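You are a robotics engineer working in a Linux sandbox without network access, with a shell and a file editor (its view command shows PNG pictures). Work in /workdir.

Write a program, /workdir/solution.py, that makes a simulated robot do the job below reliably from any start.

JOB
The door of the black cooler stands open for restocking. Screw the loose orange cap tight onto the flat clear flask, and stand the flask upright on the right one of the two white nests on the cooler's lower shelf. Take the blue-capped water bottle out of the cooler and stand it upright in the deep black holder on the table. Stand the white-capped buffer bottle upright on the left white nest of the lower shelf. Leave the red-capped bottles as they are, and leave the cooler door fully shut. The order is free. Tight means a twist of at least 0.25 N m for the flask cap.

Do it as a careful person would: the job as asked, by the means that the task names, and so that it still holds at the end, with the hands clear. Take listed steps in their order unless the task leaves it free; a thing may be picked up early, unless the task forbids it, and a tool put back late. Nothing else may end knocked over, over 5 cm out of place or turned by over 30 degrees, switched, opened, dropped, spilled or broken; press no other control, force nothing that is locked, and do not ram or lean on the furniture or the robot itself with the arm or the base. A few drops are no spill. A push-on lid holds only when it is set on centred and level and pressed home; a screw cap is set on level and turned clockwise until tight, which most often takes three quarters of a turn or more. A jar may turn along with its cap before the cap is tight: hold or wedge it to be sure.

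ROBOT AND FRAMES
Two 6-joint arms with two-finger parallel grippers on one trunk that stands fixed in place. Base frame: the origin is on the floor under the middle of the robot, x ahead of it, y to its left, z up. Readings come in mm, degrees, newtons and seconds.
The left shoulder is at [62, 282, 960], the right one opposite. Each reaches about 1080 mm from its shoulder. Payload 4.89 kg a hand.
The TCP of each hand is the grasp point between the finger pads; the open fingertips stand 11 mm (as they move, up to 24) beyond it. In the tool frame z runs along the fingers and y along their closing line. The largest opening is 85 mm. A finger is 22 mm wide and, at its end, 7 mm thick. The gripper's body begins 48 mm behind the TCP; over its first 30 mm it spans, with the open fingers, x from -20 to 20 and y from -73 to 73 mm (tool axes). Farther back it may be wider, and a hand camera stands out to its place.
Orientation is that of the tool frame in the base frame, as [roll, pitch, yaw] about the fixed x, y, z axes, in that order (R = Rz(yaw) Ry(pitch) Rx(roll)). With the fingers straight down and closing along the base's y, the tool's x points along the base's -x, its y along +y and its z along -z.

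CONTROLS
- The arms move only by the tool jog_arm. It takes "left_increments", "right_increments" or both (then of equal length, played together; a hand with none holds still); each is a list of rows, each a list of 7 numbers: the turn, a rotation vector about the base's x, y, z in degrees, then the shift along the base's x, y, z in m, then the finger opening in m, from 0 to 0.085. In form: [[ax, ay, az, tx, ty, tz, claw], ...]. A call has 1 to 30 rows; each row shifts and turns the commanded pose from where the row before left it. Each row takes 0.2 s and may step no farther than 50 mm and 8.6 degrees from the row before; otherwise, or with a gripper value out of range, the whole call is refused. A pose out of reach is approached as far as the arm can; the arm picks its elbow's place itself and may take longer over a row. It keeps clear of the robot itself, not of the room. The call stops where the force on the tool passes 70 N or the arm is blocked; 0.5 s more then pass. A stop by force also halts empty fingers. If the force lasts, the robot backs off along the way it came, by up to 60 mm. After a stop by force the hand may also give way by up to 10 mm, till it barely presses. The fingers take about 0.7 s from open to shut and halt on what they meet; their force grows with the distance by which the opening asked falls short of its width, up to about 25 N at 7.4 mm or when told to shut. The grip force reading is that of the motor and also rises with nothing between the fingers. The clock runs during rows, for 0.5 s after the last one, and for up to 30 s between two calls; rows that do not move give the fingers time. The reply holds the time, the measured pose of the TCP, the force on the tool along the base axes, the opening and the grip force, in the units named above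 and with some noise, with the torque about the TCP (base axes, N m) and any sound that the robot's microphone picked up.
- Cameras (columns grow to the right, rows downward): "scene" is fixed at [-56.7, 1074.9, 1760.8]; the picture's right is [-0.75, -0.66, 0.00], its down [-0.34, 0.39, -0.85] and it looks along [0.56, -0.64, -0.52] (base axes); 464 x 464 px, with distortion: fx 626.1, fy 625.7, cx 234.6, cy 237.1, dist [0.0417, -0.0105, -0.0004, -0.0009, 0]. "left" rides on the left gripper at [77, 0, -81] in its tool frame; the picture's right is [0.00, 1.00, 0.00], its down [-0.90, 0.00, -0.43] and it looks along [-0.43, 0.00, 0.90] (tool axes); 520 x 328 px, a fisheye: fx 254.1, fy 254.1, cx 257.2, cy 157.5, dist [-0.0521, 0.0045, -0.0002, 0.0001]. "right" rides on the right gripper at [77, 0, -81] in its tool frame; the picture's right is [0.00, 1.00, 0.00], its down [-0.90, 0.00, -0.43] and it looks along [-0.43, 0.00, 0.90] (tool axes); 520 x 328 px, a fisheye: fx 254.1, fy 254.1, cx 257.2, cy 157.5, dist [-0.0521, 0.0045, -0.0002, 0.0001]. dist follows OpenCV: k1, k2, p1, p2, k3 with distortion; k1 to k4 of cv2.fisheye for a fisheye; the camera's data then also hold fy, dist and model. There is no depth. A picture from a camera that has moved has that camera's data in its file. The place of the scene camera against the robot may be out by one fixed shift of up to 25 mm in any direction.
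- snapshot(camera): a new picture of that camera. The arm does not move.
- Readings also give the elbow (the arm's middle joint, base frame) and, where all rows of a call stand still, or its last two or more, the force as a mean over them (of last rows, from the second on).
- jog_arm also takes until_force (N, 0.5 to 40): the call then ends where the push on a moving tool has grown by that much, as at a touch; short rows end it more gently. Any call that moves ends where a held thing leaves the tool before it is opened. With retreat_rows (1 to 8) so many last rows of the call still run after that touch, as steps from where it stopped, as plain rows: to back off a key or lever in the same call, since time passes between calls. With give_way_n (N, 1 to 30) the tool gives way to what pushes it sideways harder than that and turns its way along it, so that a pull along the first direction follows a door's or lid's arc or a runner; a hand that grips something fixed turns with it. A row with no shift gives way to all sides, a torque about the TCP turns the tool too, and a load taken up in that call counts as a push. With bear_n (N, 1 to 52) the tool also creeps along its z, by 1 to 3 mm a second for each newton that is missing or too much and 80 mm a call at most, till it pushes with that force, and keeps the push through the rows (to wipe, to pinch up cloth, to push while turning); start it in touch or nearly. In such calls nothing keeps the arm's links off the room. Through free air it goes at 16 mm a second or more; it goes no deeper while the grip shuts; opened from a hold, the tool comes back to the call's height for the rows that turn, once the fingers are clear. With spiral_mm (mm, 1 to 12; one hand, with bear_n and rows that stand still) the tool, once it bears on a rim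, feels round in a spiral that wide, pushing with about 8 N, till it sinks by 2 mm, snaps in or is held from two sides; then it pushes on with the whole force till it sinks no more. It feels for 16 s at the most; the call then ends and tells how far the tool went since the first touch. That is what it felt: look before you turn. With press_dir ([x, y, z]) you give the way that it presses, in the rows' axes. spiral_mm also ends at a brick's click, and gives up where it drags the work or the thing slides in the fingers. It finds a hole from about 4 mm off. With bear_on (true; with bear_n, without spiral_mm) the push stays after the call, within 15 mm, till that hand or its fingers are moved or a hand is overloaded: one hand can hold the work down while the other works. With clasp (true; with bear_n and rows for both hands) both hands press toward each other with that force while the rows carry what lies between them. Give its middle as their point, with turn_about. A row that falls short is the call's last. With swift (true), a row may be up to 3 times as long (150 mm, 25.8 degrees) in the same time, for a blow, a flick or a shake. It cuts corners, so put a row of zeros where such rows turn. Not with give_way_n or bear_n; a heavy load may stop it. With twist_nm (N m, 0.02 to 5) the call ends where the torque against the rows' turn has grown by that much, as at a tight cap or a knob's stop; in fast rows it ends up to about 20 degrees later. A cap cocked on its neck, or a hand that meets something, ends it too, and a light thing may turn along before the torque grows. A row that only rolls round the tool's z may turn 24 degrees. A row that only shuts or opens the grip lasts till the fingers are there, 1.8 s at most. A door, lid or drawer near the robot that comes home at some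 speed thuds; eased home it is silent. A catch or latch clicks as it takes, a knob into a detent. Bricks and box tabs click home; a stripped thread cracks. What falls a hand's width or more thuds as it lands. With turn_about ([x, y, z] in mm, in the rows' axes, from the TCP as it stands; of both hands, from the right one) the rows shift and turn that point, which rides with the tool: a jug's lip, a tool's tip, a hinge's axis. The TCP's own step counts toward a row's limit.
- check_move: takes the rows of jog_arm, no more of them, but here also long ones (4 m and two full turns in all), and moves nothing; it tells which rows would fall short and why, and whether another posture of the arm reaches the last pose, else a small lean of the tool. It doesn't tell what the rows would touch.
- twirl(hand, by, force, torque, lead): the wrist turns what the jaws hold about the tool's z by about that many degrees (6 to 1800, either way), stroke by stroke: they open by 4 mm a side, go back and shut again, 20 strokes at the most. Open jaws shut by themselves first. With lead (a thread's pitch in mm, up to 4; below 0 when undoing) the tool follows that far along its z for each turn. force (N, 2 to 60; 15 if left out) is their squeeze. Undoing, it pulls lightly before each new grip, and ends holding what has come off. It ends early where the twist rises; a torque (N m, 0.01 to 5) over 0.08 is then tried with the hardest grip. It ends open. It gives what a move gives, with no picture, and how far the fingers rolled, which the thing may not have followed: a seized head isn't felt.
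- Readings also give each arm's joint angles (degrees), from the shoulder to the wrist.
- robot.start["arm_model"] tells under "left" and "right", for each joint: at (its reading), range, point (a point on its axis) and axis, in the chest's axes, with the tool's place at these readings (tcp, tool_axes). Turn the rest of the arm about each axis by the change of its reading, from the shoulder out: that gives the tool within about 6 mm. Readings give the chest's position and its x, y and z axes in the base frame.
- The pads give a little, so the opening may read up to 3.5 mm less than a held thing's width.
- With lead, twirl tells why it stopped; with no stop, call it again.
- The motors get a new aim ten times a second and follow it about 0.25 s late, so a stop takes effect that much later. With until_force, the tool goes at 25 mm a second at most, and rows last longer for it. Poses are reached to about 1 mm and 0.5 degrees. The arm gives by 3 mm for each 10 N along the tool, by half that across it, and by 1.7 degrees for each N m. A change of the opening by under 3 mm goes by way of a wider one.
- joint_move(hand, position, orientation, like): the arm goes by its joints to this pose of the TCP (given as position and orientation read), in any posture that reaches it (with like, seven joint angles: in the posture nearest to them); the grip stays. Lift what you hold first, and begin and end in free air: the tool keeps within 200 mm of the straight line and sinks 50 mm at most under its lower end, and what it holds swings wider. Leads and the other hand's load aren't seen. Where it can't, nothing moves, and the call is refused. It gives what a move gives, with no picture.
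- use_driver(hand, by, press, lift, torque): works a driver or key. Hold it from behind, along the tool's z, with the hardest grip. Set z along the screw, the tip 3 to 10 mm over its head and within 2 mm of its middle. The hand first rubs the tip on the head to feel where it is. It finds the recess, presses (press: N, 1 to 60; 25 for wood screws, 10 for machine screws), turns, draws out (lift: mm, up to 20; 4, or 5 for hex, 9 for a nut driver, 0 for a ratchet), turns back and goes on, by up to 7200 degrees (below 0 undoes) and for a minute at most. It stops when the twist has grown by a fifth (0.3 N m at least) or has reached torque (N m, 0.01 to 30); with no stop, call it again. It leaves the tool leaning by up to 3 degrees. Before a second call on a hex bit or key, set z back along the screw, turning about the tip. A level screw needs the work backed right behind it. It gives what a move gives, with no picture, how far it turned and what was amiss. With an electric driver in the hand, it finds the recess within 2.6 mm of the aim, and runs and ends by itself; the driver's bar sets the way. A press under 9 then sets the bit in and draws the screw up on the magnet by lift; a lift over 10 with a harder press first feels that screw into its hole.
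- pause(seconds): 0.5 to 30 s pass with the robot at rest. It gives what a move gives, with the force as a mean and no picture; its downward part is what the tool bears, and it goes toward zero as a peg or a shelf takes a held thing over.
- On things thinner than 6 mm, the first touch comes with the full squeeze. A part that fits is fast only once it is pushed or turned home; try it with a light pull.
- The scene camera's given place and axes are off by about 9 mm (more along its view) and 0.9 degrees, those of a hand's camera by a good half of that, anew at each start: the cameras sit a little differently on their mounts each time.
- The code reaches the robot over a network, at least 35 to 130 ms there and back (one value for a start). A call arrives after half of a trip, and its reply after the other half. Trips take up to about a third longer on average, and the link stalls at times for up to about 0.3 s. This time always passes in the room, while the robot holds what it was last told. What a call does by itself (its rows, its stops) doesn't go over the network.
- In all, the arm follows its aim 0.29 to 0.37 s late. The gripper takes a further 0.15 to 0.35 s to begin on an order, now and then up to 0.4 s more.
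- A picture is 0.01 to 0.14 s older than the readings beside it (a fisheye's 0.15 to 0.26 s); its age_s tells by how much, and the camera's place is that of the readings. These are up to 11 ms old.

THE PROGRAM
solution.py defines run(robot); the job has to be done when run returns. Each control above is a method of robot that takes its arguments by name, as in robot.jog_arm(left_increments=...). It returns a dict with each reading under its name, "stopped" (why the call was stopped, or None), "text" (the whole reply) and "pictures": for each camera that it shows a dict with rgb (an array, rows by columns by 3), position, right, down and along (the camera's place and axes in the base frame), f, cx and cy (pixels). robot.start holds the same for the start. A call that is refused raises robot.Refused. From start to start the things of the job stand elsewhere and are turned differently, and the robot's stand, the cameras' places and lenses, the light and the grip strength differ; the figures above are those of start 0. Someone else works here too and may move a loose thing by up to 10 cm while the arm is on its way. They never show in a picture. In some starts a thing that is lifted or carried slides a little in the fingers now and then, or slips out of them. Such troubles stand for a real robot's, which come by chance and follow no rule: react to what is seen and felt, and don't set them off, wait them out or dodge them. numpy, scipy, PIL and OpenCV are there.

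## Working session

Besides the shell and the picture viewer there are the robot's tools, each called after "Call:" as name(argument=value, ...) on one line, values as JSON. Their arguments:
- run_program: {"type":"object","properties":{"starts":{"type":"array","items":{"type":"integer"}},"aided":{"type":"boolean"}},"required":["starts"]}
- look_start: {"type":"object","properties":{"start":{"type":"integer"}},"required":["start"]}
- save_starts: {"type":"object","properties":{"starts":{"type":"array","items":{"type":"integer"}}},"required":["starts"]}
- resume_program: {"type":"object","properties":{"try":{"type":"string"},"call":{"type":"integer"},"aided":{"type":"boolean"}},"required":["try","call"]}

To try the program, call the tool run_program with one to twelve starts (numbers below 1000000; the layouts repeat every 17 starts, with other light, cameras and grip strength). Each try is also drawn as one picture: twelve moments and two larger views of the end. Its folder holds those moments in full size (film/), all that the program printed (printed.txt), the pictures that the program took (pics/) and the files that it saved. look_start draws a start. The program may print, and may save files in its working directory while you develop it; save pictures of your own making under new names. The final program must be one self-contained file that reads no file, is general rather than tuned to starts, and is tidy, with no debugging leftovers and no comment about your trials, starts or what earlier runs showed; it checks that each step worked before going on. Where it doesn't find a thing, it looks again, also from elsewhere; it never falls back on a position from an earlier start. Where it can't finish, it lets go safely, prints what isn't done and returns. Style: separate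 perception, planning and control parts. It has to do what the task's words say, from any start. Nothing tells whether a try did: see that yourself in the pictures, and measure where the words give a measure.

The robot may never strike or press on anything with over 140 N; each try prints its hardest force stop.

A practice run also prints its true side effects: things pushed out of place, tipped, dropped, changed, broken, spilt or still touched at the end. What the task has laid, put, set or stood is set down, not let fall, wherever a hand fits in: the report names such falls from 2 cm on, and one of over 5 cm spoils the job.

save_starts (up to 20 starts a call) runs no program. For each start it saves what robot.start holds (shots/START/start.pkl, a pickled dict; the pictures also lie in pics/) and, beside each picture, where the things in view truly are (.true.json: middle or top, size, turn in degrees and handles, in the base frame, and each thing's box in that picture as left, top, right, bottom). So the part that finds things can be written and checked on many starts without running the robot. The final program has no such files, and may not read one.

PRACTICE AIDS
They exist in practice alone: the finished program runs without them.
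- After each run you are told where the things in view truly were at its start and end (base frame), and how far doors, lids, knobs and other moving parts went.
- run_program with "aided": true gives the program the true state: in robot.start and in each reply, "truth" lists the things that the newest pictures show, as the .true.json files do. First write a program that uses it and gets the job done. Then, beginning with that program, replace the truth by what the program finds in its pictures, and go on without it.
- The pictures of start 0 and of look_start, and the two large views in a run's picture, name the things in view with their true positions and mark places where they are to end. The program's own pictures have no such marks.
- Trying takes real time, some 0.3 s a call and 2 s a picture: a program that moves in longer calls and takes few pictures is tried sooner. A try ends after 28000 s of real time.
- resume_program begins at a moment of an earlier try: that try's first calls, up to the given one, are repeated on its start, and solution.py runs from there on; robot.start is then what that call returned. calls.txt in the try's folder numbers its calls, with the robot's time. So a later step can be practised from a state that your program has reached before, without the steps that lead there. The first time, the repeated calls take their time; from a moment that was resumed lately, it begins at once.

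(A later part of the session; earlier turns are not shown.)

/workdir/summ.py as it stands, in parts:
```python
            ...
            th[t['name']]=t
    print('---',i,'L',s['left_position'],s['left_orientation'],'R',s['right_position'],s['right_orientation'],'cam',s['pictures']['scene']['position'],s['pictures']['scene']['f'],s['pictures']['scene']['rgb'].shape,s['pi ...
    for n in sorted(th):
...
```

View /workdir/pics/m_scene0.png

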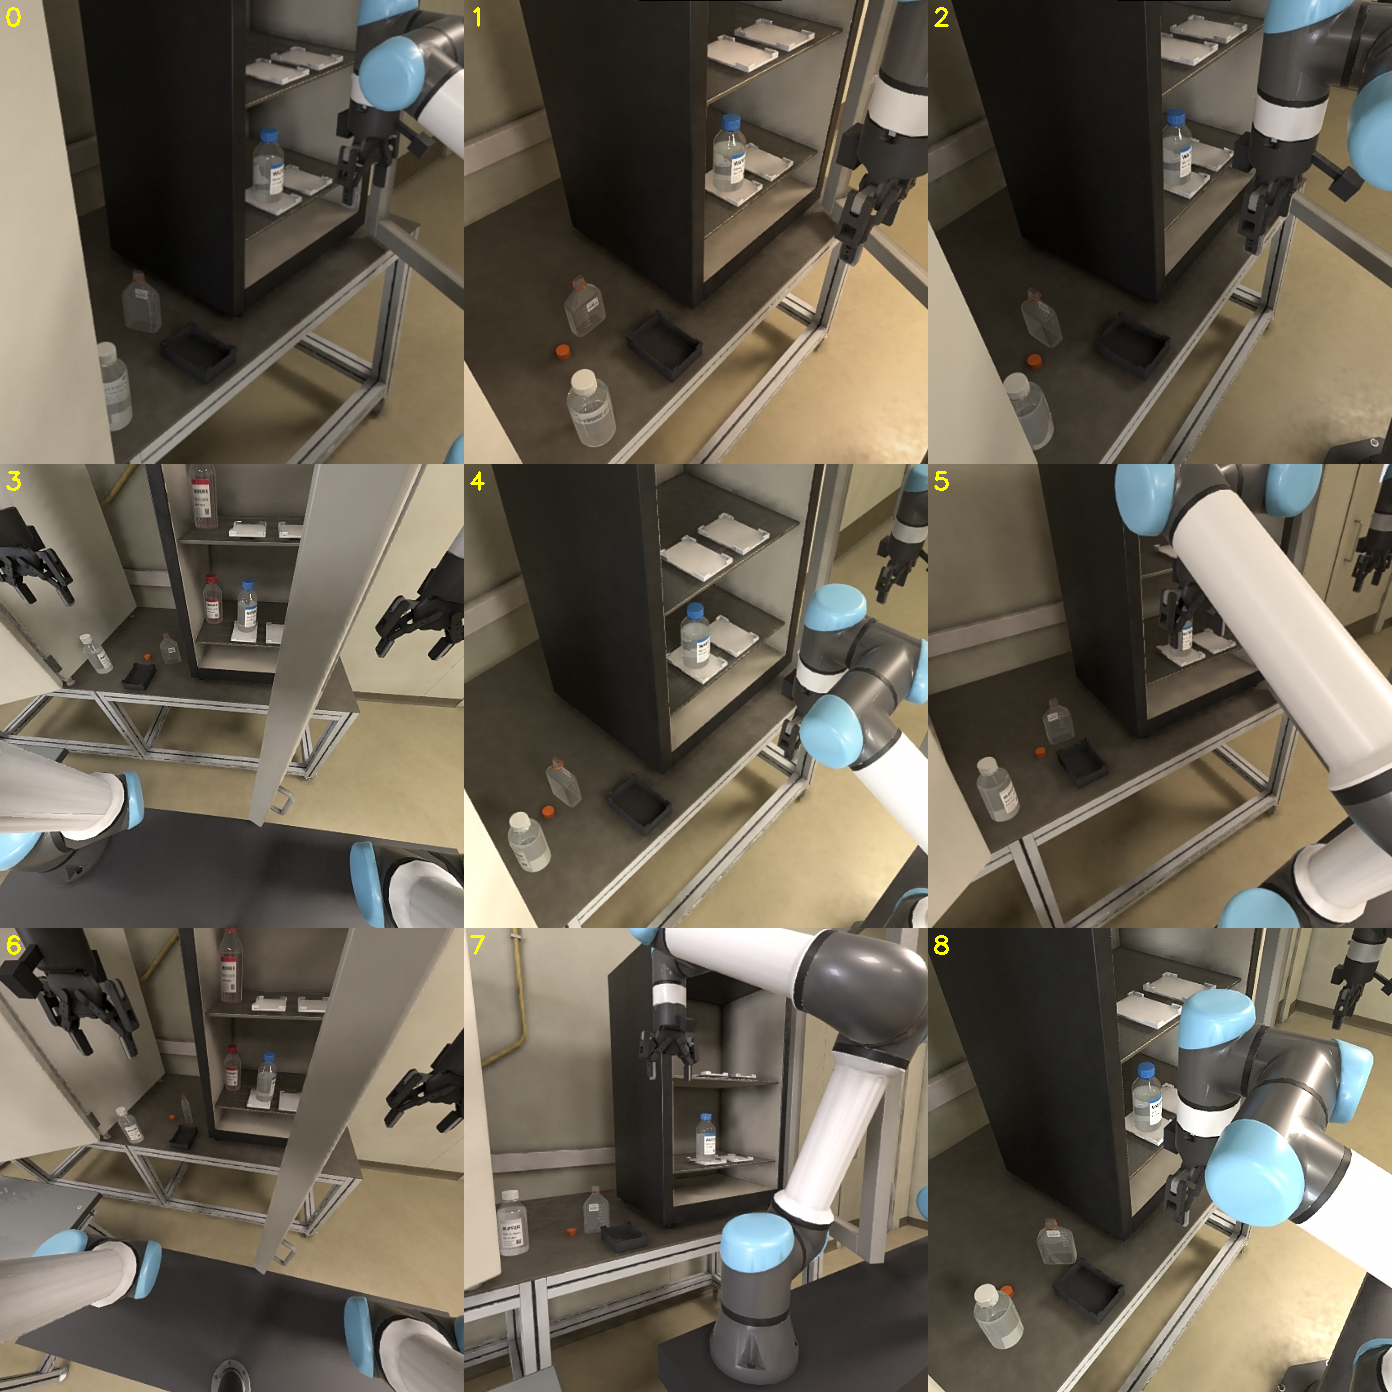

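View /workdir/pics/m_scene1.png

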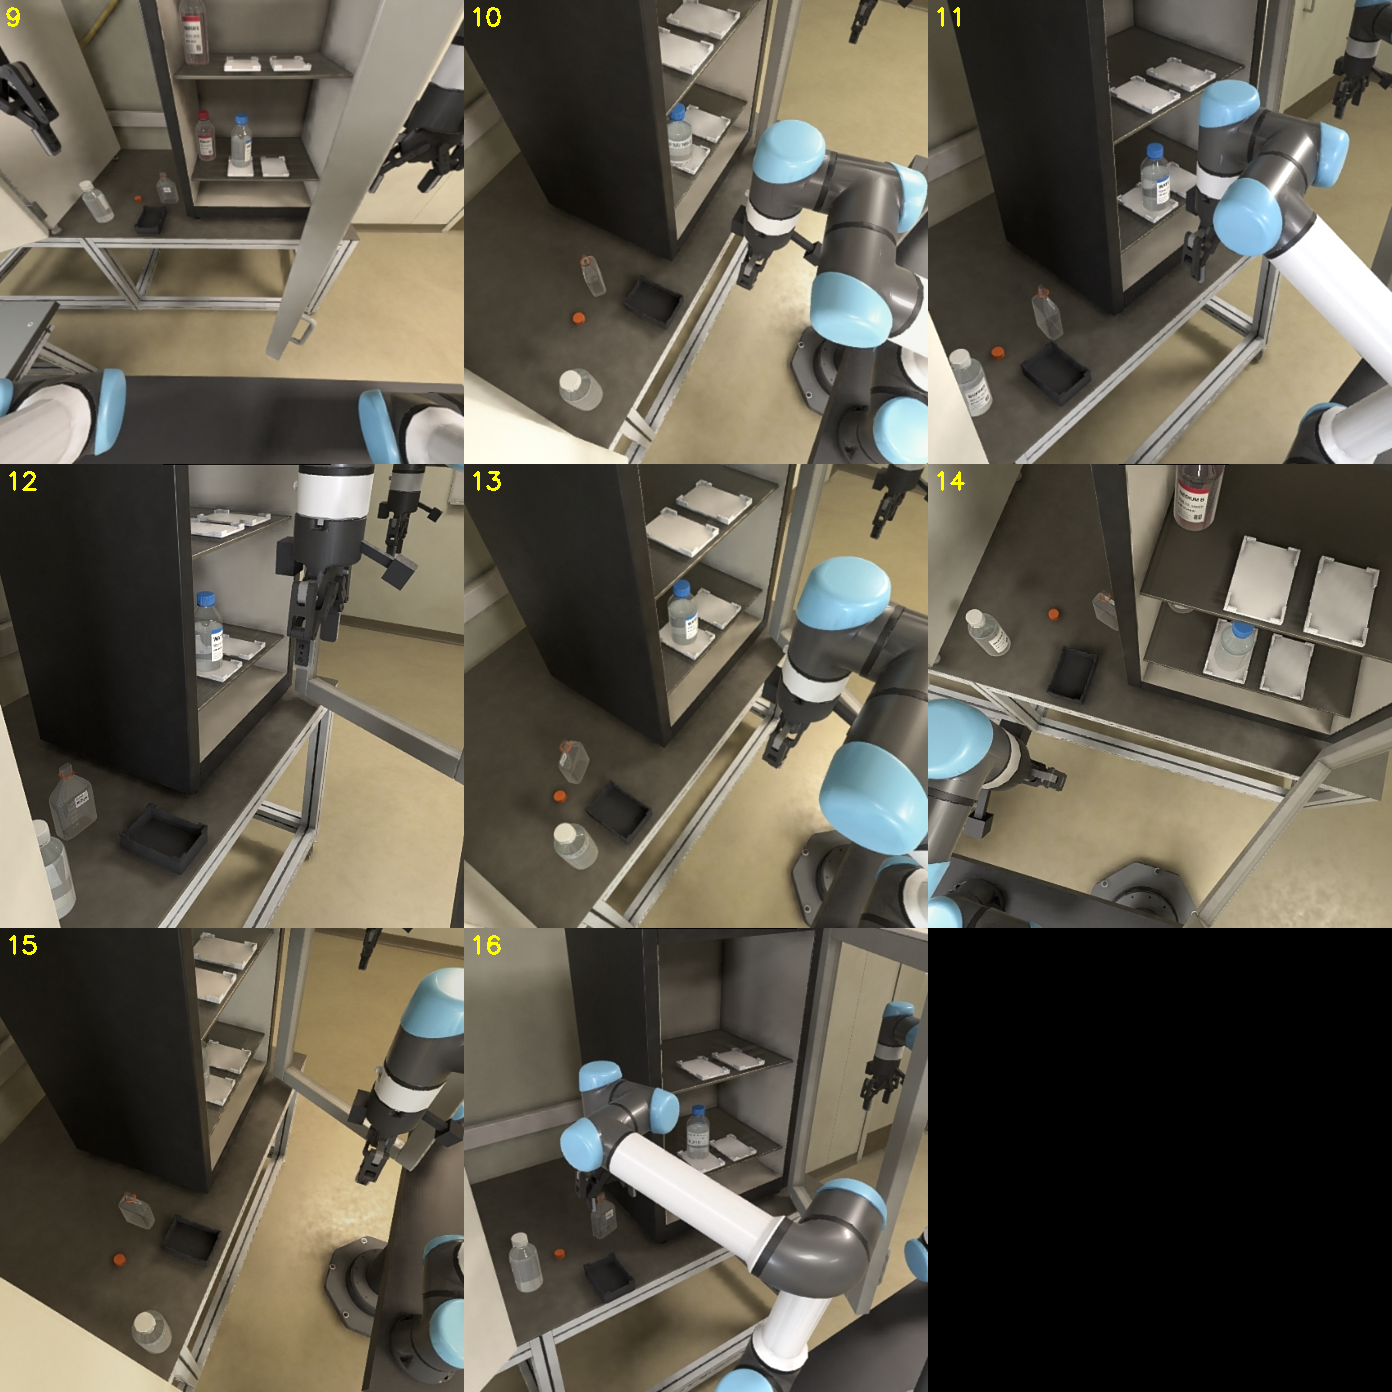

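View /workdir/pics/m_left0.png

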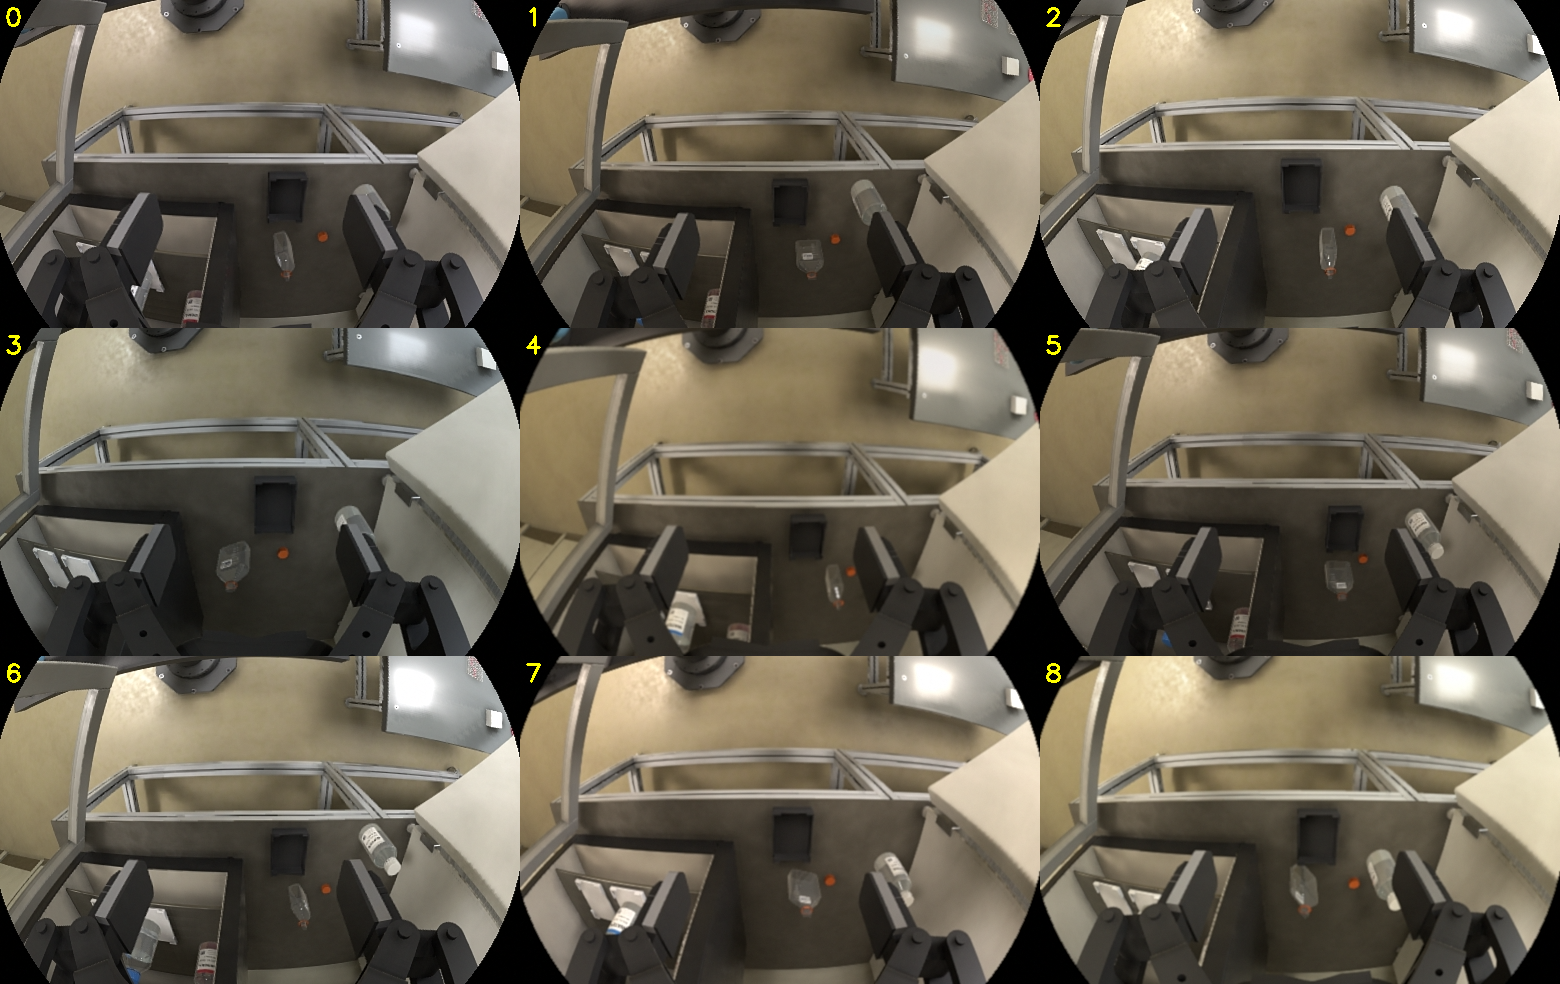

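```bash
mkdir -p /workdir/dev; cd /workdir/dev; cat > kin0.py <<'E'
import numpy as np, pickle
from scipy.spatial.transform import Rotation as Rot
s=pickle.load(open('/workdir/shots/0/start.pkl','rb'))
def fk(m,q):
    R=np.eye(3);t=np.zeros(3);pts=[];axs=[]
    for i in range(7):
        a=np.array(m['axis'][i],float);p=np.array(m['point'][i],float)
        pts.append(R@p+t);axs.append(R@a)
        if not a.any(): continue
        Ri=Rot.from_rotvec(a/np.linalg.norm(a)*np.radians(q[i]-m['at'][i])).as_matrix()
        t=t+R@(p-Ri@p);R=R@Ri
    return R@np.array(m['tcp'])+t,R@np.array(m['tool_axes']).T,np.array(pts),np.array(axs)
np.set_printoptions(precision=2,suppress=True)
for h in ['left','right']:
  for i in [0,3]:
    s=pickle.load(open(f'/workdir/shots/{i}/start.pkl','rb'))
    m=s['arm_model'][h]
    print(h,m['at']);
    for x in fk(m,[0]*7): print(x)
E
python3 kin0.py
```

```text
left [-1.0, -19.16, 0.0, 82.85, 63.69, 90.0, -1.0]
[160.04  43.98 817.04]
[[-1.  0.  0.]
 [-0.  0. -1.]
 [-0. -1.  0.]]
[[ 60.   420.     0.  ]
 [ 59.99 281.98   0.  ]
 [ 59.99 281.98   0.  ]
 [ 59.96 413.04 425.05]
 [ 60.03 412.99 817.09]
 [ 60.01 285.97 817.09]
 [160.03 185.98 817.04]]
[[ 0.  0. -1.]
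 [-0.  1.  0.]
 [ 0.  0.  0.]
 [-0.  1. -0.]
 [ 0. -1. -0.]
 [ 1.  0. -0.]
 [-0.  1. -0.]]
left [-27.27, -12.02, 0.0, 83.59, 71.63, 90.06, -27.3]
[159.96  43.95 816.99]
[[-1. -0.  0.]
 [-0.  0. -1.]
 [ 0. -1. -0.]]
[[ 60.   420.     0.  ]
 [ 59.96 281.98   0.  ]
 [ 59.96 281.98   0.  ]
 [ 59.96 413.   425.02]
 [ 60.   412.97 817.04]
 [ 60.   285.95 817.04]
 [160.   185.95 816.99]]
[[ 0.  0. -1.]
 [-0.  1.  0.]
 [ 0.  0.  0.]
 [-0.  1.  0.]
 [ 0. -1. -0.]
 [ 1.  0. -0.]
 [-0.  1.  0.]]
right [-20.61, -10.42, 0.0, 86.63, 76.29, 90.1, -20.62]
[160.01 -44.03 817.09]
[[-1. -0. -0.]
 [-0.  0.  1.]
 [-0.  1. -0.]]
[[  60.   -420.      0.  ]
 [  60.01 -281.96    0.  ]
 [  60.01 -281.96    0.  ]
 [  59.99 -413.01  425.02]
 [  60.04 -413.01  817.06]
 [  60.03 -285.99  817.06]
 [ 160.03 -186.03  817.09]]
[[ 0.  0.  1.]
 [-0.  1.  0.]
 [ 0.  0.  0.]
 [-0.  1. -0.]
 [ 0. -1. -0.]
 [-1. -0. -0.]
 [-0.  1. -0.]]
right [0.71, -20.67, 0.0, 93.78, 73.11, 90.0, 0.7]
[159.86 -43.86 817.01]
[[-1. -0.  0.]
 [ 0.  0.  1.]
 [-0.  1. -0.]]
[[  60.   -420.      0.  ]
 [  60.01 -281.99    0.  ]
 [  60.01 -281.99    0.  ]
 [  59.98 -412.95  424.96]
 [  59.89 -412.97  817.03]
 [  59.86 -285.96  817.03]
 [ 159.87 -185.96  817.01]]
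[[ 0.  0.  1.]
 [ 0.  1.  0.]
 [ 0.  0.  0.]
 [ 0.  1.  0.]
 [-0. -1. -0.]
 [-1.  0. -0.]
 [ 0.  1. -0.]]
```

```bash
cd /workdir/dev; cat > cam0.py <<'E'
import numpy as np, pickle, cv2
def project(p,P):
    P=np.asarray(P,float)
    Rm=np.array([p['right'],p['down'],p['along']],float)
    c=(P-np.array(p['position']))@Rm.T
    d=np.array(p['dist'])
    if p['model']=='fisheye':
        r=np.hypot(c[...,0],c[...,1])+1e-12
        th=np.arctan2(r,c[...,2])
        t=th*(1+d[0]*th**2+d[1]*th**4+d[2]*th**6+d[3]*th**8)
        return np.stack([p['f']*t*c[...,0]/r+p['cx'],p['fy']*t*c[...,1]/r+p['cy']],-1)
    x=c[...,0]/c[...,2];y=c[...,1]/c[...,2];r2=x*x+y*y
    k=1+d[0]*r2+d[1]*r2**2+d[4]*r2**3
    return np.stack([p['f']*(x*k+2*d[2]*x*y+d[3]*(r2+2*x*x))+p['cx'],p['fy']*(y*k+d[2]*(r2+2*y*y)+2*d[3]*x*y)+p['cy']],-1)
def ortho(p,z,x0,x1,y0,y1,s=1.0,gamma=0.6,grid=100):
    xs=np.arange(x1,x0,-s);ys=np.arange(y1,y0,-s)
    X,Y=np.meshgrid(xs,ys,indexing='ij')
    uv=project(p,np.stack([X,Y,np.full_like(X,z)],-1)).astype(np.float32)
    im=cv2.remap(np.ascontiguousarray(p['rgb'][:,:,::-1]),uv[...,0],uv[...,1],cv2.INTER_CUBIC)
    im=(255*(im/255.)**gamma).astype(np.uint8)
    if grid:
      for x in range(int(np.ceil(x0/grid))*grid,int(x1),grid):
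        for y in range(int(np.ceil(y0/grid))*grid,int(y1),grid):
            c=(int((y1-y)/s),int((x1-x)/s));cv2.drawMarker(im,c,(0,255,0),0,6,1)
            if y==int(np.ceil(y0/grid))*grid: cv2.putText(im,str(x),(im.shape[1]-40,c[1]),0,0.45,(0,255,255),1)
            if x==int(np.ceil(x0/grid))*grid: cv2.putText(im,str(y),(c[0]-12,im.shape[0]-5),0,0.45,(0,255,255),1)
    return im
if __name__=='__main__':
    a=[]
    for i,c in [(0,'left'),(14,'scene')]:
        s=pickle.load(open(f'/workdir/shots/{i}/start.pkl','rb'))
        a.append(ortho(s['pictures'][c],800,450,1300,-500,1100,1.3))
    cv2.imwrite('/workdir/pics/a.png',np.vstack(a))
E
python3 cam0.py
```

```text
(no output)
```

View /workdir/pics/a.png

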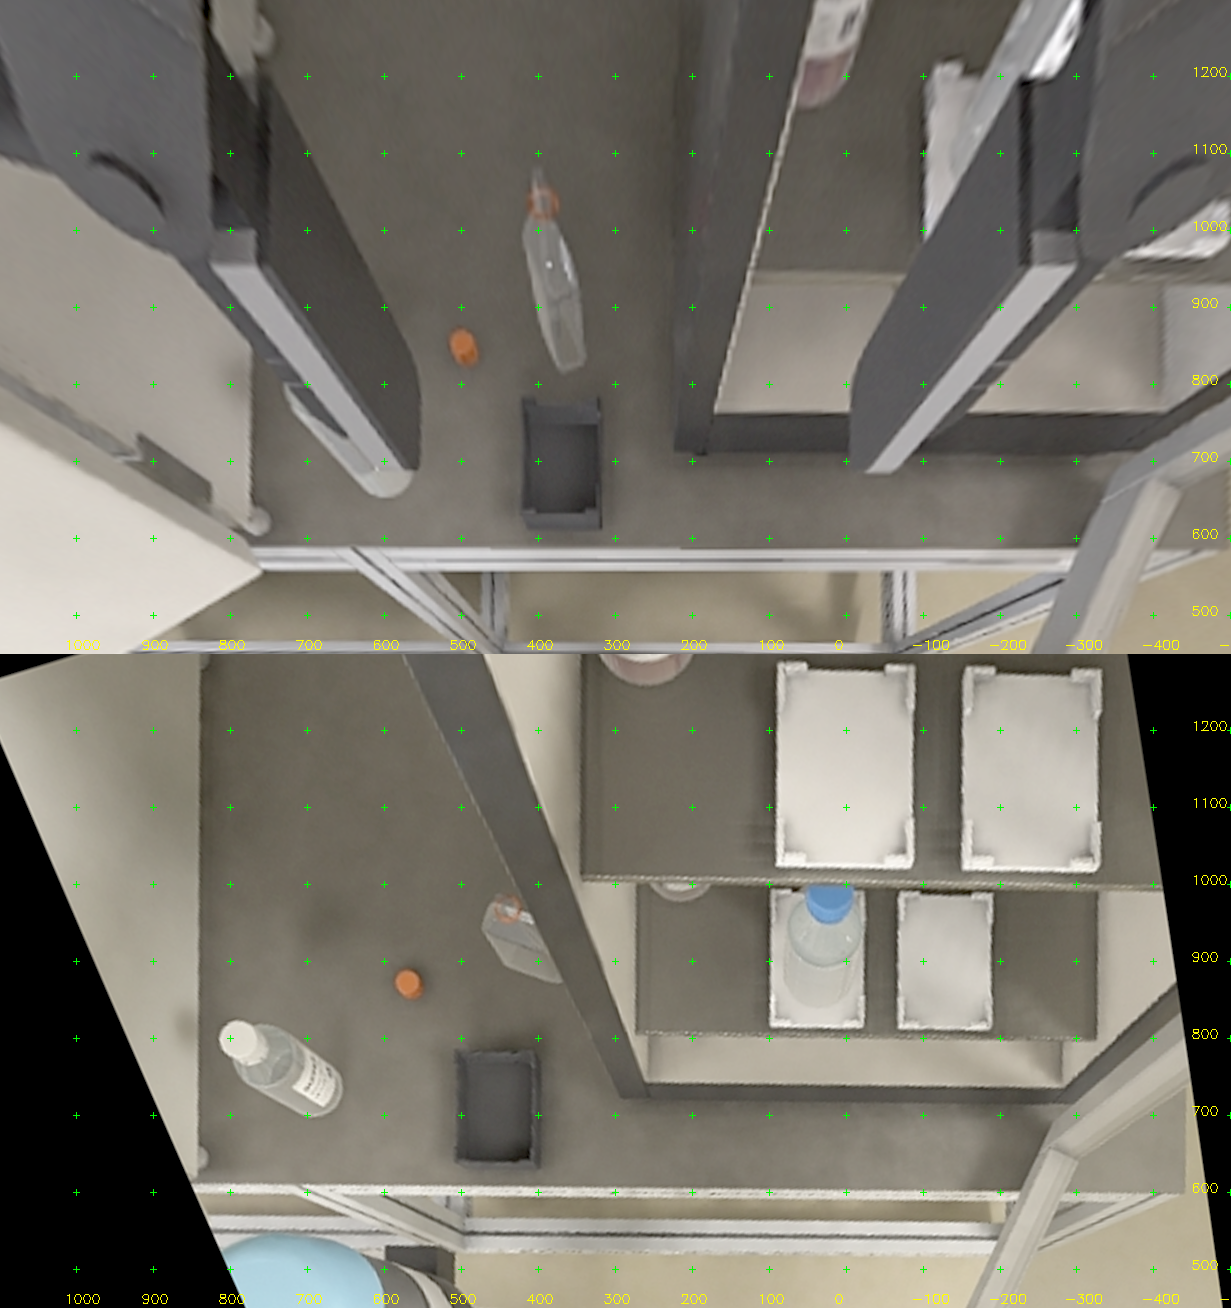

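```bash
cd /workdir/dev; cat > lib0.py <<'E'
import numpy as np, pickle, time, os
from scipy.spatial.transform import Rotation as Rot
np.set_printoptions(precision=1,suppress=True,linewidth=200)
def Rz(a): return Rot.from_euler('z',a,degrees=True).as_matrix()
def Ry(a): return Rot.from_euler('y',a,degrees=True).as_matrix()
def Rx(a): return Rot.from_euler('x',a,degrees=True).as_matrix()
def tool(az,pitch,roll=0):
    """z along azimuth az, pitched down by pitch; roll 0: camera above, 180: camera below"""
    return Rz(az)@Ry(pitch)@np.array([[0,0,1.],[0,-1,0],[1,0,0]])@Rz(roll)
def ik(p,R,flip=False,side=1):
    p=np.array(p,float);R=np.array(R)
    if side<0:
        M=np.diag([1,-1,1.]);p=M@p;R=M@R@M
    w=p-242*R[:,2]-np.array([60,420,960.])
    d=np.hypot(w[0],w[1])
    if d<134: return None
    az=np.degrees(np.arctan2(w[1],w[0])+np.arcsin(134/d))
    Rl=Rz(-az)@R;wl=Rz(-az)@w
    z=Rl[:,2]
    q5=np.degrees(np.arccos(np.clip(-z[1],-1,1)))*(-1 if flip else 1)
    s=np.sin(np.radians(q5))
    phi=np.degrees(np.arctan2(-z[0]/s,-z[2]/s))
    a=Ry(phi)[:,0]
    W=wl-100*a
    c=(W[0]**2+W[2]**2-425**2-392**2)/(2*425*392)
    if abs(c)>1: return None
    q3=np.arccos(c)
    q2=np.arctan2(W[0],W[2])-np.arctan2(392*np.sin(q3),425+392*np.cos(q3))
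    q2,q3=np.degrees([q2,q3])
    q4=(q2+q3-phi+76.5)%360-76.5
    R0=Ry(phi)@Rx(q5)@np.array([[-1,0,0],[0,0,-1],[0,-1,0.]])
    D=R0.T@Rl
    q6=-np.degrees(np.arctan2(D[1,0],D[0,0]))
    return np.array([-az,q2,0,q3,q4,q5,q6])
def fk(q,side=1):
    R1=Rz(-q[0]);phi=q[1]+q[3]-q[4];B=np.array([60,420,960.])
    E=Ry(q[1])[:,2]*425;W=E+Ry(q[1]+q[3])[:,2]*392
    W2=W+np.array([0,-134,0]);C=W2+100*Ry(phi)[:,0]
    R=R1@Ry(phi)@Rx(q[5])@np.array([[-1,0,0],[0,0,-1],[0,-1,0.]])@Rz(-q[6])
    pts=np.array([B+R1@x for x in (np.array([0,-138,0]),E+[0,-138,0],E+[0,-7,0],W+[0,-7,0],W2,C)])
    p=pts[-1]+242*R[:,2]
    if side<0:
        M=np.diag([1,-1,1.]);p=M@p;R=M@R@M;pts=pts@M
    return p,R,pts
class Arm:
    def __init__(s,robot,h):
        s.r=robot;s.h=h;s.last=robot.start;s.sync();s.w=min(85,robot.start[h+'_width']);s.n=0
    def sync(s):
        s.p=np.array(s.last[s.h+'_position'],float);s.R=Rot.from_euler('xyz',s.last[s.h+'_orientation'],degrees=True).as_matrix()
    def show(s,tag=''):
        r=s.last;h=s.h
        print(tag,'t',r['t'],'p',r[h+'_position'],'o',r[h+'_orientation'],'F',r[h+'_ft_force'],'T',r[h+'_ft_torque'],'w',r[h+'_width'],r[h+'_finger_force'],'q',r.get(h+'_joint angles'),'stop',r['stopped'],list(r.get('pictures',{}) or {}))
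    def jog(s,rows,**k):
        s.last=s.r.jog_arm(**{s.h+'_increments':[[float(x) for x in r] for r in rows]},**k)
        s.sync();return s.last
    def go(s,p=None,R=None,w=None,step=40,dstep=8,**k):
        p=s.p if p is None else np.array(p,float);R=s.R if R is None else R
        if w is not None: s.w=w
        while True:
            rv=Rot.from_matrix(R@s.R.T).as_rotvec(degrees=True);d=p-s.p
            n=int(max(1,np.ceil(np.linalg.norm(d)/step),np.ceil(np.linalg.norm(rv)/dstep)))
            s.jog([[*(rv/n),*(d/n/1000),s.w/1000]]*min(n,30),**k)
            if n<=30 or s.last['stopped']: break
        return s.last
    def grip(s,w):
        s.w=w;return s.jog([[0,0,0,0,0,0,w/1000]])
    def joint(s,q):
        p,R,_=fk(q,1 if s.h=='left' else -1)
        s.last=s.r.joint_move(hand=s.h,position=[float(x) for x in p],orientation=[float(x) for x in Rot.from_matrix(R).as_euler('xyz',degrees=True)],like=[float(x) for x in q])
        s.sync();return s.last
    def snap(s,name=None,cam=None):
        r=s.r.snapshot(camera=cam or s.h)
        d=dict(r['pictures'][cam or s.h]);d['tcp']=s.p.copy();d['R']=s.R.copy();d['truth']=r.get('truth');d['w']=s.last[s.h+'_width']
        if name: pickle.dump(d,open(name+'.pkl','wb'))
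        return d
E
python3 - <<'E'
from lib0 import *
s=pickle.load(open('/workdir/shots/3/start.pkl','rb'))
for h,sd in (('left',1),('right',-1)):
    R=Rot.from_euler('xyz',s[h+'_orientation'],degrees=True).as_matrix()
    print(ik(s[h+'_position'],R,side=sd),s[h+'_joint angles'], fk(s[h+'_joint angles'],sd)[0],s[h+'_position'])
print(tool(0,90,180))
for p,R,f in [((800,0,1120),tool(-10,10),1),((800,-135,1100),tool(-10,10),1),((850,-135,1100),tool(-10,10),1),((690,370,920),tool(0,10),1),((640,430,920),tool(0,10),1),((646,660,920),tool(20,10),1),((870,380,900),tool(0,30),1),((870,380,900),tool(0,30,180),0),((500,350,1150),tool(0,20),1),((500,350,1150),tool(0,20,180),0),((690,370,1000),tool(0,90),1),((690,370,1000),tool(0,60),1)]:
    q=ik(p,R,f);print(p,q,fk(q)[2][2:].round())
E
cat > ex1.py <<'E'
def run(robot):
    L=Arm(robot,'left');t0=time.time()
    print(os.getcwd(),os.listdir('.'))
    print(robot.start.get('truth'))
    D=tool(0,90,180)
    r=L.go((600,430,1200),D);L.show();print(r['text']);print(r.keys());print(time.time()-t0)
    L.snap('a');print(time.time()-t0)
    L.go((700,430,1050),D);L.show();L.snap('b')
    L.go((820,400,1020),D);L.show();L.snap('c')
    L.go((760,490,1030),D);L.go((800,495,900),D);L.show();L.snap('d')
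    L.go((760,490,1030),D)
    L.go((640,372,920),D);L.show();L.snap('e')
    L.go((640,372,1050),D)
    L.go((740,376,1000),tool(0,45,180));L.show();L.snap('f')
    L.go((580,500,1020),tool(20,45,180));L.go((590,550,960),tool(25,35,180));L.show();L.snap('g')
    L.go((550,350,1200),tool(0,50,180))
    L.go((600,60,1150),tool(-20,50,180));L.show();L.snap('h')
    L.go((680,-40,1130),tool(-15,50,180));L.show();L.snap('i')
    L.go((500,150,1250),tool(-20,25,180));L.show();L.snap('j')
    L.go((450,150,1250),tool(-70,25,180));L.show();L.snap('k')
    print(time.time()-t0)
E
cat lib0.py ex1.py > ../solution.py
```

```text
[-27.3 -12.    0.   83.6  71.6  90.1 -27.3] [-27.3, -12.0, 0.0, 83.6, 71.6, 90.1, -27.3] [ 462.1  477.2 1257.4] [462.3, 477.0, 1257.8]
[  0.7 -20.7   0.   93.8  73.1  90.    0.7] [0.7, -20.7, 0.0, 93.8, 73.1, 90.0, 0.7] [ 383.2 -282.  1229.5] [383.4, -281.8, 1229.5]
[[-1. -0.  0.]
 [-0.  1.  0.]
 [-0. -0. -1.]]
(800, 0, 1120) [  24.6   35.3    0.    61.5   -3.5 -104.4    2.6] [[ 281.  311. 1307.]
 [ 634.  149. 1260.]
 [ 582.   34. 1260.]
 [ 565.   41. 1162.]]
(800, -135, 1100) [  34.7   52.1    0.    35.1  -13.8 -114.3    4.6] [[ 332.  223. 1221.]
 [ 653.   -0. 1240.]
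 [ 581. -104. 1240.]
 [ 565.  -94. 1142.]]
(850, -135, 1100) [  32.6   64.4    0.    11.3  -25.1 -112.2    4.1] [[ 379.  208. 1144.]
 [ 699.    3. 1240.]
 [ 631. -104. 1240.]
 [ 615.  -94. 1142.]]
(690, 370, 920) [-12.6  19.    0.  121.2  40.  -77.6  -2.2] [[ 197.  443. 1362.]
 [ 441.  498. 1060.]
 [ 469.  374. 1060.]
 [ 452.  370.  962.]]
(640, 430, 920) [-24.8  13.3   0.  129.7  42.1 -65.6  -4.6] [[ 152.  455. 1374.]
 [ 366.  553. 1060.]
 [ 419.  438. 1060.]
 [ 402.  430.  962.]]
(646, 660, 920) [-43.5  19.2   0.  121.   39.3 -66.9  -4.3] [[ 166.  511. 1361.]
 [ 348.  684. 1060.]
 [ 436.  591. 1060.]
 [ 422.  578.  962.]]
(870, 380, 900) [ -9.1  41.8   0.   73.7  -4.7 -82.2  -4.6] [[ 341.  458. 1277.]
 [ 690.  513. 1107.]
 [ 710.  388. 1107.]
 [ 660.  380. 1021.]]
(870, 380, 900) [ -9.1  46.4   0.   98.  204.   82.2  -4.6] [[ 365.  462. 1253.]
 [ 591.  497.  935.]
 [ 611.  372.  935.]
 [ 660.  380. 1021.]]
(500, 350, 1150) [-18.6 -24.5   0.  117.5 -18.  -72.6  -6.5] [[-105.  357. 1347.]
 [ 266.  482. 1326.]
 [ 307.  361. 1326.]
 [ 273.  350. 1233.]]
(500, 350, 1150) [-18.6 -27.3   0.  147.7 189.4  72.6  -6.5] [[-122.  351. 1338.]
 [ 198.  459. 1139.]
 [ 239.  339. 1139.]
 [ 273.  350. 1233.]]
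(690, 370, 1000) [ -7.7  50.    0.   38.7 268.7 -90.   -7.7] [[ 384.  457. 1233.]
 [ 772.  509. 1242.]
 [ 789.  383. 1242.]
 [ 690.  370. 1242.]]
(690, 370, 1000) [ -9.6  27.5   0.   74.  -48.9 -85.2  -8.3] [[ 255.  446. 1337.]
 [ 634.  510. 1259.]
 [ 655.  384. 1259.]
 [ 569.  370. 1210.]]
```

Call:
run_program(starts=[0], aided=true)

```text
start 0: the program ran to its end; ended at 31 s after 27 calls; force stops 0; side effects: none; picture: runs/003_start0/film.png
truly, at the start (base frame, mm): culture flask middle [867.0, 376.0, 878.0], turned 23.0 degrees; lower right cooler nest top [800.0, -135.0, 1015.0], turned -90.0 degrees; sterile water bottle middle [800.0, 0.0, 1103.0], turned -90.0 degrees; deep plate holder seat top [690.0, 372.0, 806.0], turned -90.0 degrees; buffer bottle middle [697.0, 603.0, 888.0], turned 81.0 degrees; lower left cooler nest top [800.0, 0.0, 1015.0], turned -90.0 degrees; cooler door middle [408.0, -206.0, 1289.0], turned to 65.0 degrees (shut 0.0, open 120.0)
truly, at the end (base frame, mm): culture flask middle [867.0, 376.0, 878.0], turned 23.0 degrees; lower right cooler nest top [800.0, -135.0, 1015.0], turned -90.0 degrees; sterile water bottle middle [800.0, 0.0, 1103.0], turned -90.0 degrees; deep plate holder seat top [690.0, 372.0, 806.0], turned -90.0 degrees; buffer bottle middle [697.0, 603.0, 888.0], turned 81.0 degrees; lower left cooler nest top [800.0, 0.0, 1015.0], turned -90.0 degrees; cooler door middle [408.0, -206.0, 1289.0], turned to 65.0 degrees (shut 0.0, open 120.0); bottle cap middle [800.0, 0.0, 1184.0], turned -90.0 degrees
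truly, parts that move: cooler door turns from 0 (shut) to 120 (open) degrees: 65 at the start, 65 to 65 on the way, 65 at the end
_torque: [0.0, -0.01, -0.02]
right_width: 85.0
right_finger_force: 0.0
right_joint angles: [-20.6, -10.4, 0.0, 86.6, 76.3, 90.1, -20.6]
right_elbow: [-10.5, -385.7, 1378.6]
left joints allow a turn about the tool's z of: [160.0, -190.0]
chest position: [0.1, -0.1, 960.0]
chest axes: [[1.0, 0.0, -0.0001], [0.0, 1.0, 0.0], [0.0001, 0.0, 1.0]]
dict_keys(['stopped', 'text', 't', 'left_position', 'left_orientation', 'left_ft_force', 'left_ft_torque', 'left_width', 'left_finger_force', 'left_joint angles', 'left_elbow', 'right_position', 'right_orientation', 'right_ft_force', 'right_ft_torque', 'right_width', 'right_finger_force', 'right_joint angles', 'right_elbow', "left joints allow a turn about the tool's z of", 'chest position', 'chest axes', 'truth', 'pictures'])
2.314763307571411
3.7786052227020264
 t 4.3 p [700.5, 430.1, 1049.9] o [-180.0, -0.1, 180.0] F [0.3, 0.1, -0.5] T [-0.01, -0.03, 0.02] w 85.0 0.1 q [-13.0, 19.3, 0.0, 80.8, 100.0, 90.0, -13.0] stop None []
 t 5.9 p [820.9, 399.9, 1018.4] o [-180.0, 0.0, 180.0] F [-0.2, 0.0, 0.8] T [-0.01, 0.05, -0.02] w 85.0 0.0 q [-8.6, 37.5, 0.0, 57.9, 95.4, 90.0, -8.6] stop None []
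 t 8.9 p [800.7, 494.6, 900.5] o [180.0, 0.0, 180.0] F [-0.2, 0.6, 0.8] T [0.01, 0.04, -0.02] w 85.0 0.1 q [-16.1, 39.2, 0.0, 72.7, 111.9, 90.0, -16.1] stop None []
 t 12.5 p [639.3, 372.6, 919.9] o [179.8, -0.2, -180.0] F [-1.0, -0.4, -0.5] T [0.01, -0.01, 0.0] w 85.0 0.1 q [-8.6, 17.9, 0.0, 103.1, 120.8, 90.2, -8.5] stop None []
 t 16.3 p [740.5, 376.5, 1000.5] o [179.8, 45.2, 180.0] F [0.5, -0.2, 0.2] T [-0.02, -0.01, 0.0] w 85.0 0.1 q [-10.3, 18.0, 0.0, 114.2, 177.1, 82.9, -7.3] stop None []
 t 19.6 p [589.4, 550.1, 961.1] o [180.0, 54.6, -155.1] F [0.0, 0.0, 0.4] T [-0.03, 0.02, -0.04] w 85.0 0.1 q [-29.9, 13.5, 0.0, 140.8, 208.9, 85.9, -2.9] stop None []
 t 24.4 p [599.1, 59.5, 1150.1] o [-179.9, 40.1, 160.3] F [1.0, -0.4, -0.1] T [0.04, -0.02, 0.03] w 85.0 0.0 q [22.5, 3.8, 0.0, 103.0, 146.9, 91.7, 2.2] stop None []
 t 26.1 p [679.3, -40.2, 1129.4] o [179.8, 40.0, 164.9] F [0.5, 0.1, -0.1] T [0.0, 0.0, -0.01] w 85.0 0.0 q [29.6, 22.0, 0.0, 83.2, 144.3, 99.4, 11.2] stop None []
 t 28.5 p [502.1, 150.3, 1251.4] o [-180.0, 65.1, 159.7] F [0.1, 0.1, 0.1] T [0.0, 0.0, 0.01] w 85.0 0.0 q [13.3, -20.4, 0.0, 124.5, 169.0, 83.6, -3.0] stop None []
 t 31.1 p [449.2, 150.8, 1250.0] o [-179.7, 65.1, 110.3] F [-0.1, 0.1, -0.7] T [-0.02, 0.01, -0.01] w 85.0 0.1 q [-13.4, -27.8, 0.0, 118.9, 105.1, 25.7, -74.5] stop None []
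45.92971229553223
```

```bash
cd /workdir; ls -R runs/003_start0 | head -70; head -c 1500 runs/003_start0/printed.txt; head -20 runs/003_start0/calls.txt
```

```text
runs/003_start0:
a.pkl
b.pkl
c.pkl
calls.txt
d.pkl
e.pkl
f.pkl
film
film.png
g.pkl
h.pkl
i.pkl
j.pkl
k.pkl
pics
printed.txt
solution.py

runs/003_start0/film:
00_0s.png
01_6s.png
02_6s.png
03_13s.png
04_13s.png
05_18s.png
06_18s.png
07_24s.png
08_24s.png
09_31s.png
10_31s.png
11_31s.png

runs/003_start0/pics:
000_left.json
000_left.png
000_right.json
000_right.png
000_scene.json
000_scene.png
002_left.json
002_left.png
004_left.json
004_left.png
007_left.json
007_left.png
010_left.json
010_left.png
014_left.json
014_left.png
017_left.json
017_left.png
021_left.json
021_left.png
025_left.json
025_left.png
027_left.json
027_left.png
029_left.json
029_left.png
032_left.json
032_left.png
/workdir/runs/003_start0 ['.link', 'solution.py', 'printed.txt', 'pics']
[{'name': 'culture flask', 'centre': [867.0, 376.0, 878.0], 'size': [82.0, 39.0, 156.0], 'yaw': 23.0, 'tilt': 0, 'foot_top_z': [800.0, 956.0]}, {'name': 'lower right cooler nest', 'top': [800.0, -135.0, 1015.0], 'size': [88.0, 130.0], 'yaw': -90.0}, {'name': 'sterile water bottle', 'centre': [800.0, 0.0, 1103.0], 'size': [74.0, 74.0, 176.0], 'yaw': -90.0, 'tilt': 0, 'foot_top_z': [1015.0, 1191.0]}, {'name': 'deep plate holder seat', 'top': [690.0, 372.0, 806.0], 'size': [88.0, 130.0], 'yaw': -90.0}, {'name': 'buffer bottle', 'centre': [697.0, 603.0, 888.0], 'size': [74.0, 74.0, 176.0], 'yaw': 81.0, 'tilt': 0, 'foot_top_z': [800.0, 976.0]}, {'name': 'lower left cooler nest', 'top': [800.0, 0.0, 1015.0], 'size': [88.0, 130.0], 'yaw': -90.0}, {'name': 'cooler door', 'centre': [408.0, -206.0, 1289.0], 'handles': [[165.0, -147.0, 960.0]], 'moves': 'turns', 'axis':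 [0.0, 0.0, 1.0], 'pivot': [666.0, -341.0, 0.0], 'now': 65.0, 'shut_open': [0.0, 120.0]}]
 t 2.4 p [598.9, 429.6, 1199.8] o [-179.9, -0.1, 180.0] F [-0.2, 0.3, -1.3] T [-0.01, -0.02, 0.0] w 85.0 0.1 q [-15.4, 4.7, 0.0, 76.7, 81.3, 90.0, -15.4] stop None []
t: 2.4
left_position: [598.9, 429.6, 1199.8]
left_orientation: [-179.9, -0.1, 180.0]
left_ft_force: [-0.2, 0.3, -1.3]
left_ft_torque: [-0.01, -0.02, 0.0]
left_width: 85.0
left_finger_force: 0.1
left_joint angles: [-15.4, 4.7, 0.0, 76.7, 81.3, 90.0, -15.4]
left_elbow: [94.9, 421.3, 1381.1]
right_pos1 2.4 s jog_arm
2 2.5 s snapshot
3 4.3 s jog_arm
4 4.3 s snapshot
5 5.9 s jog_arm
6 6.0 s snapshot
7 7.4 s jog_arm
8 8.9 s jog_arm
9 9.0 s snapshot
10 10.6 s jog_arm
11 12.5 s jog_arm
12 12.6 s snapshot
13 14.2 s jog_arm
14 16.3 s jog_arm
15 16.4 s snapshot
16 18.4 s jog_arm
17 19.6 s jog_arm
18 19.6 s snapshot
19 22.0 s jog_arm
20 24.4 s jog_arm
```

```bash
cd /workdir/dev; cat > mont.py <<'E'
import sys,pickle,cv2,numpy as np
def load(f):
    if f.endswith('.pkl'): return np.ascontiguousarray(pickle.load(open(f,'rb'))['rgb'][:,:,::-1])
    return cv2.imread(f)
def mont(files,cols=2,scale=1.5,gamma=0.75,out='/workdir/pics/a.png',labels=None):
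    ims=[]
    for k,f in enumerate(files):
        im=load(f) if isinstance(f,str) else f
        im=cv2.resize(im,None,fx=scale,fy=scale,interpolation=cv2.INTER_CUBIC)
        im=(255*(im/255.)**gamma).astype(np.uint8)
        lab=labels[k] if labels else (f.split('/')[-1] if isinstance(f,str) else '')
        cv2.putText(im,lab,(5,16),0,0.5,(0,255,255),1)
        ims.append(im)
    H=max(i.shape[0] for i in ims);W=max(i.shape[1] for i in ims)
    ims=[cv2.copyMakeBorder(i,0,H-i.shape[0],0,W-i.shape[1],0) for i in ims]
    while len(ims)%cols: ims.append(np.zeros_like(ims[0]))
    cv2.imwrite(out,np.vstack([np.hstack(ims[i:i+cols]) for i in range(0,len(ims),cols)]))
if __name__=='__main__':
    mont(sys.argv[4:],int(sys.argv[2]),float(sys.argv[3]),out='/workdir/pics/'+sys.argv[1]+'.png')
E
R=../runs/003_start0; python3 mont.py a 2 1.5 $R/{a,b,c,d,e,f}.pkl;  python3 mont.py b 2 1.5 $R/{g,h,i,j,k}.pkl
```

```text
(no output)
```

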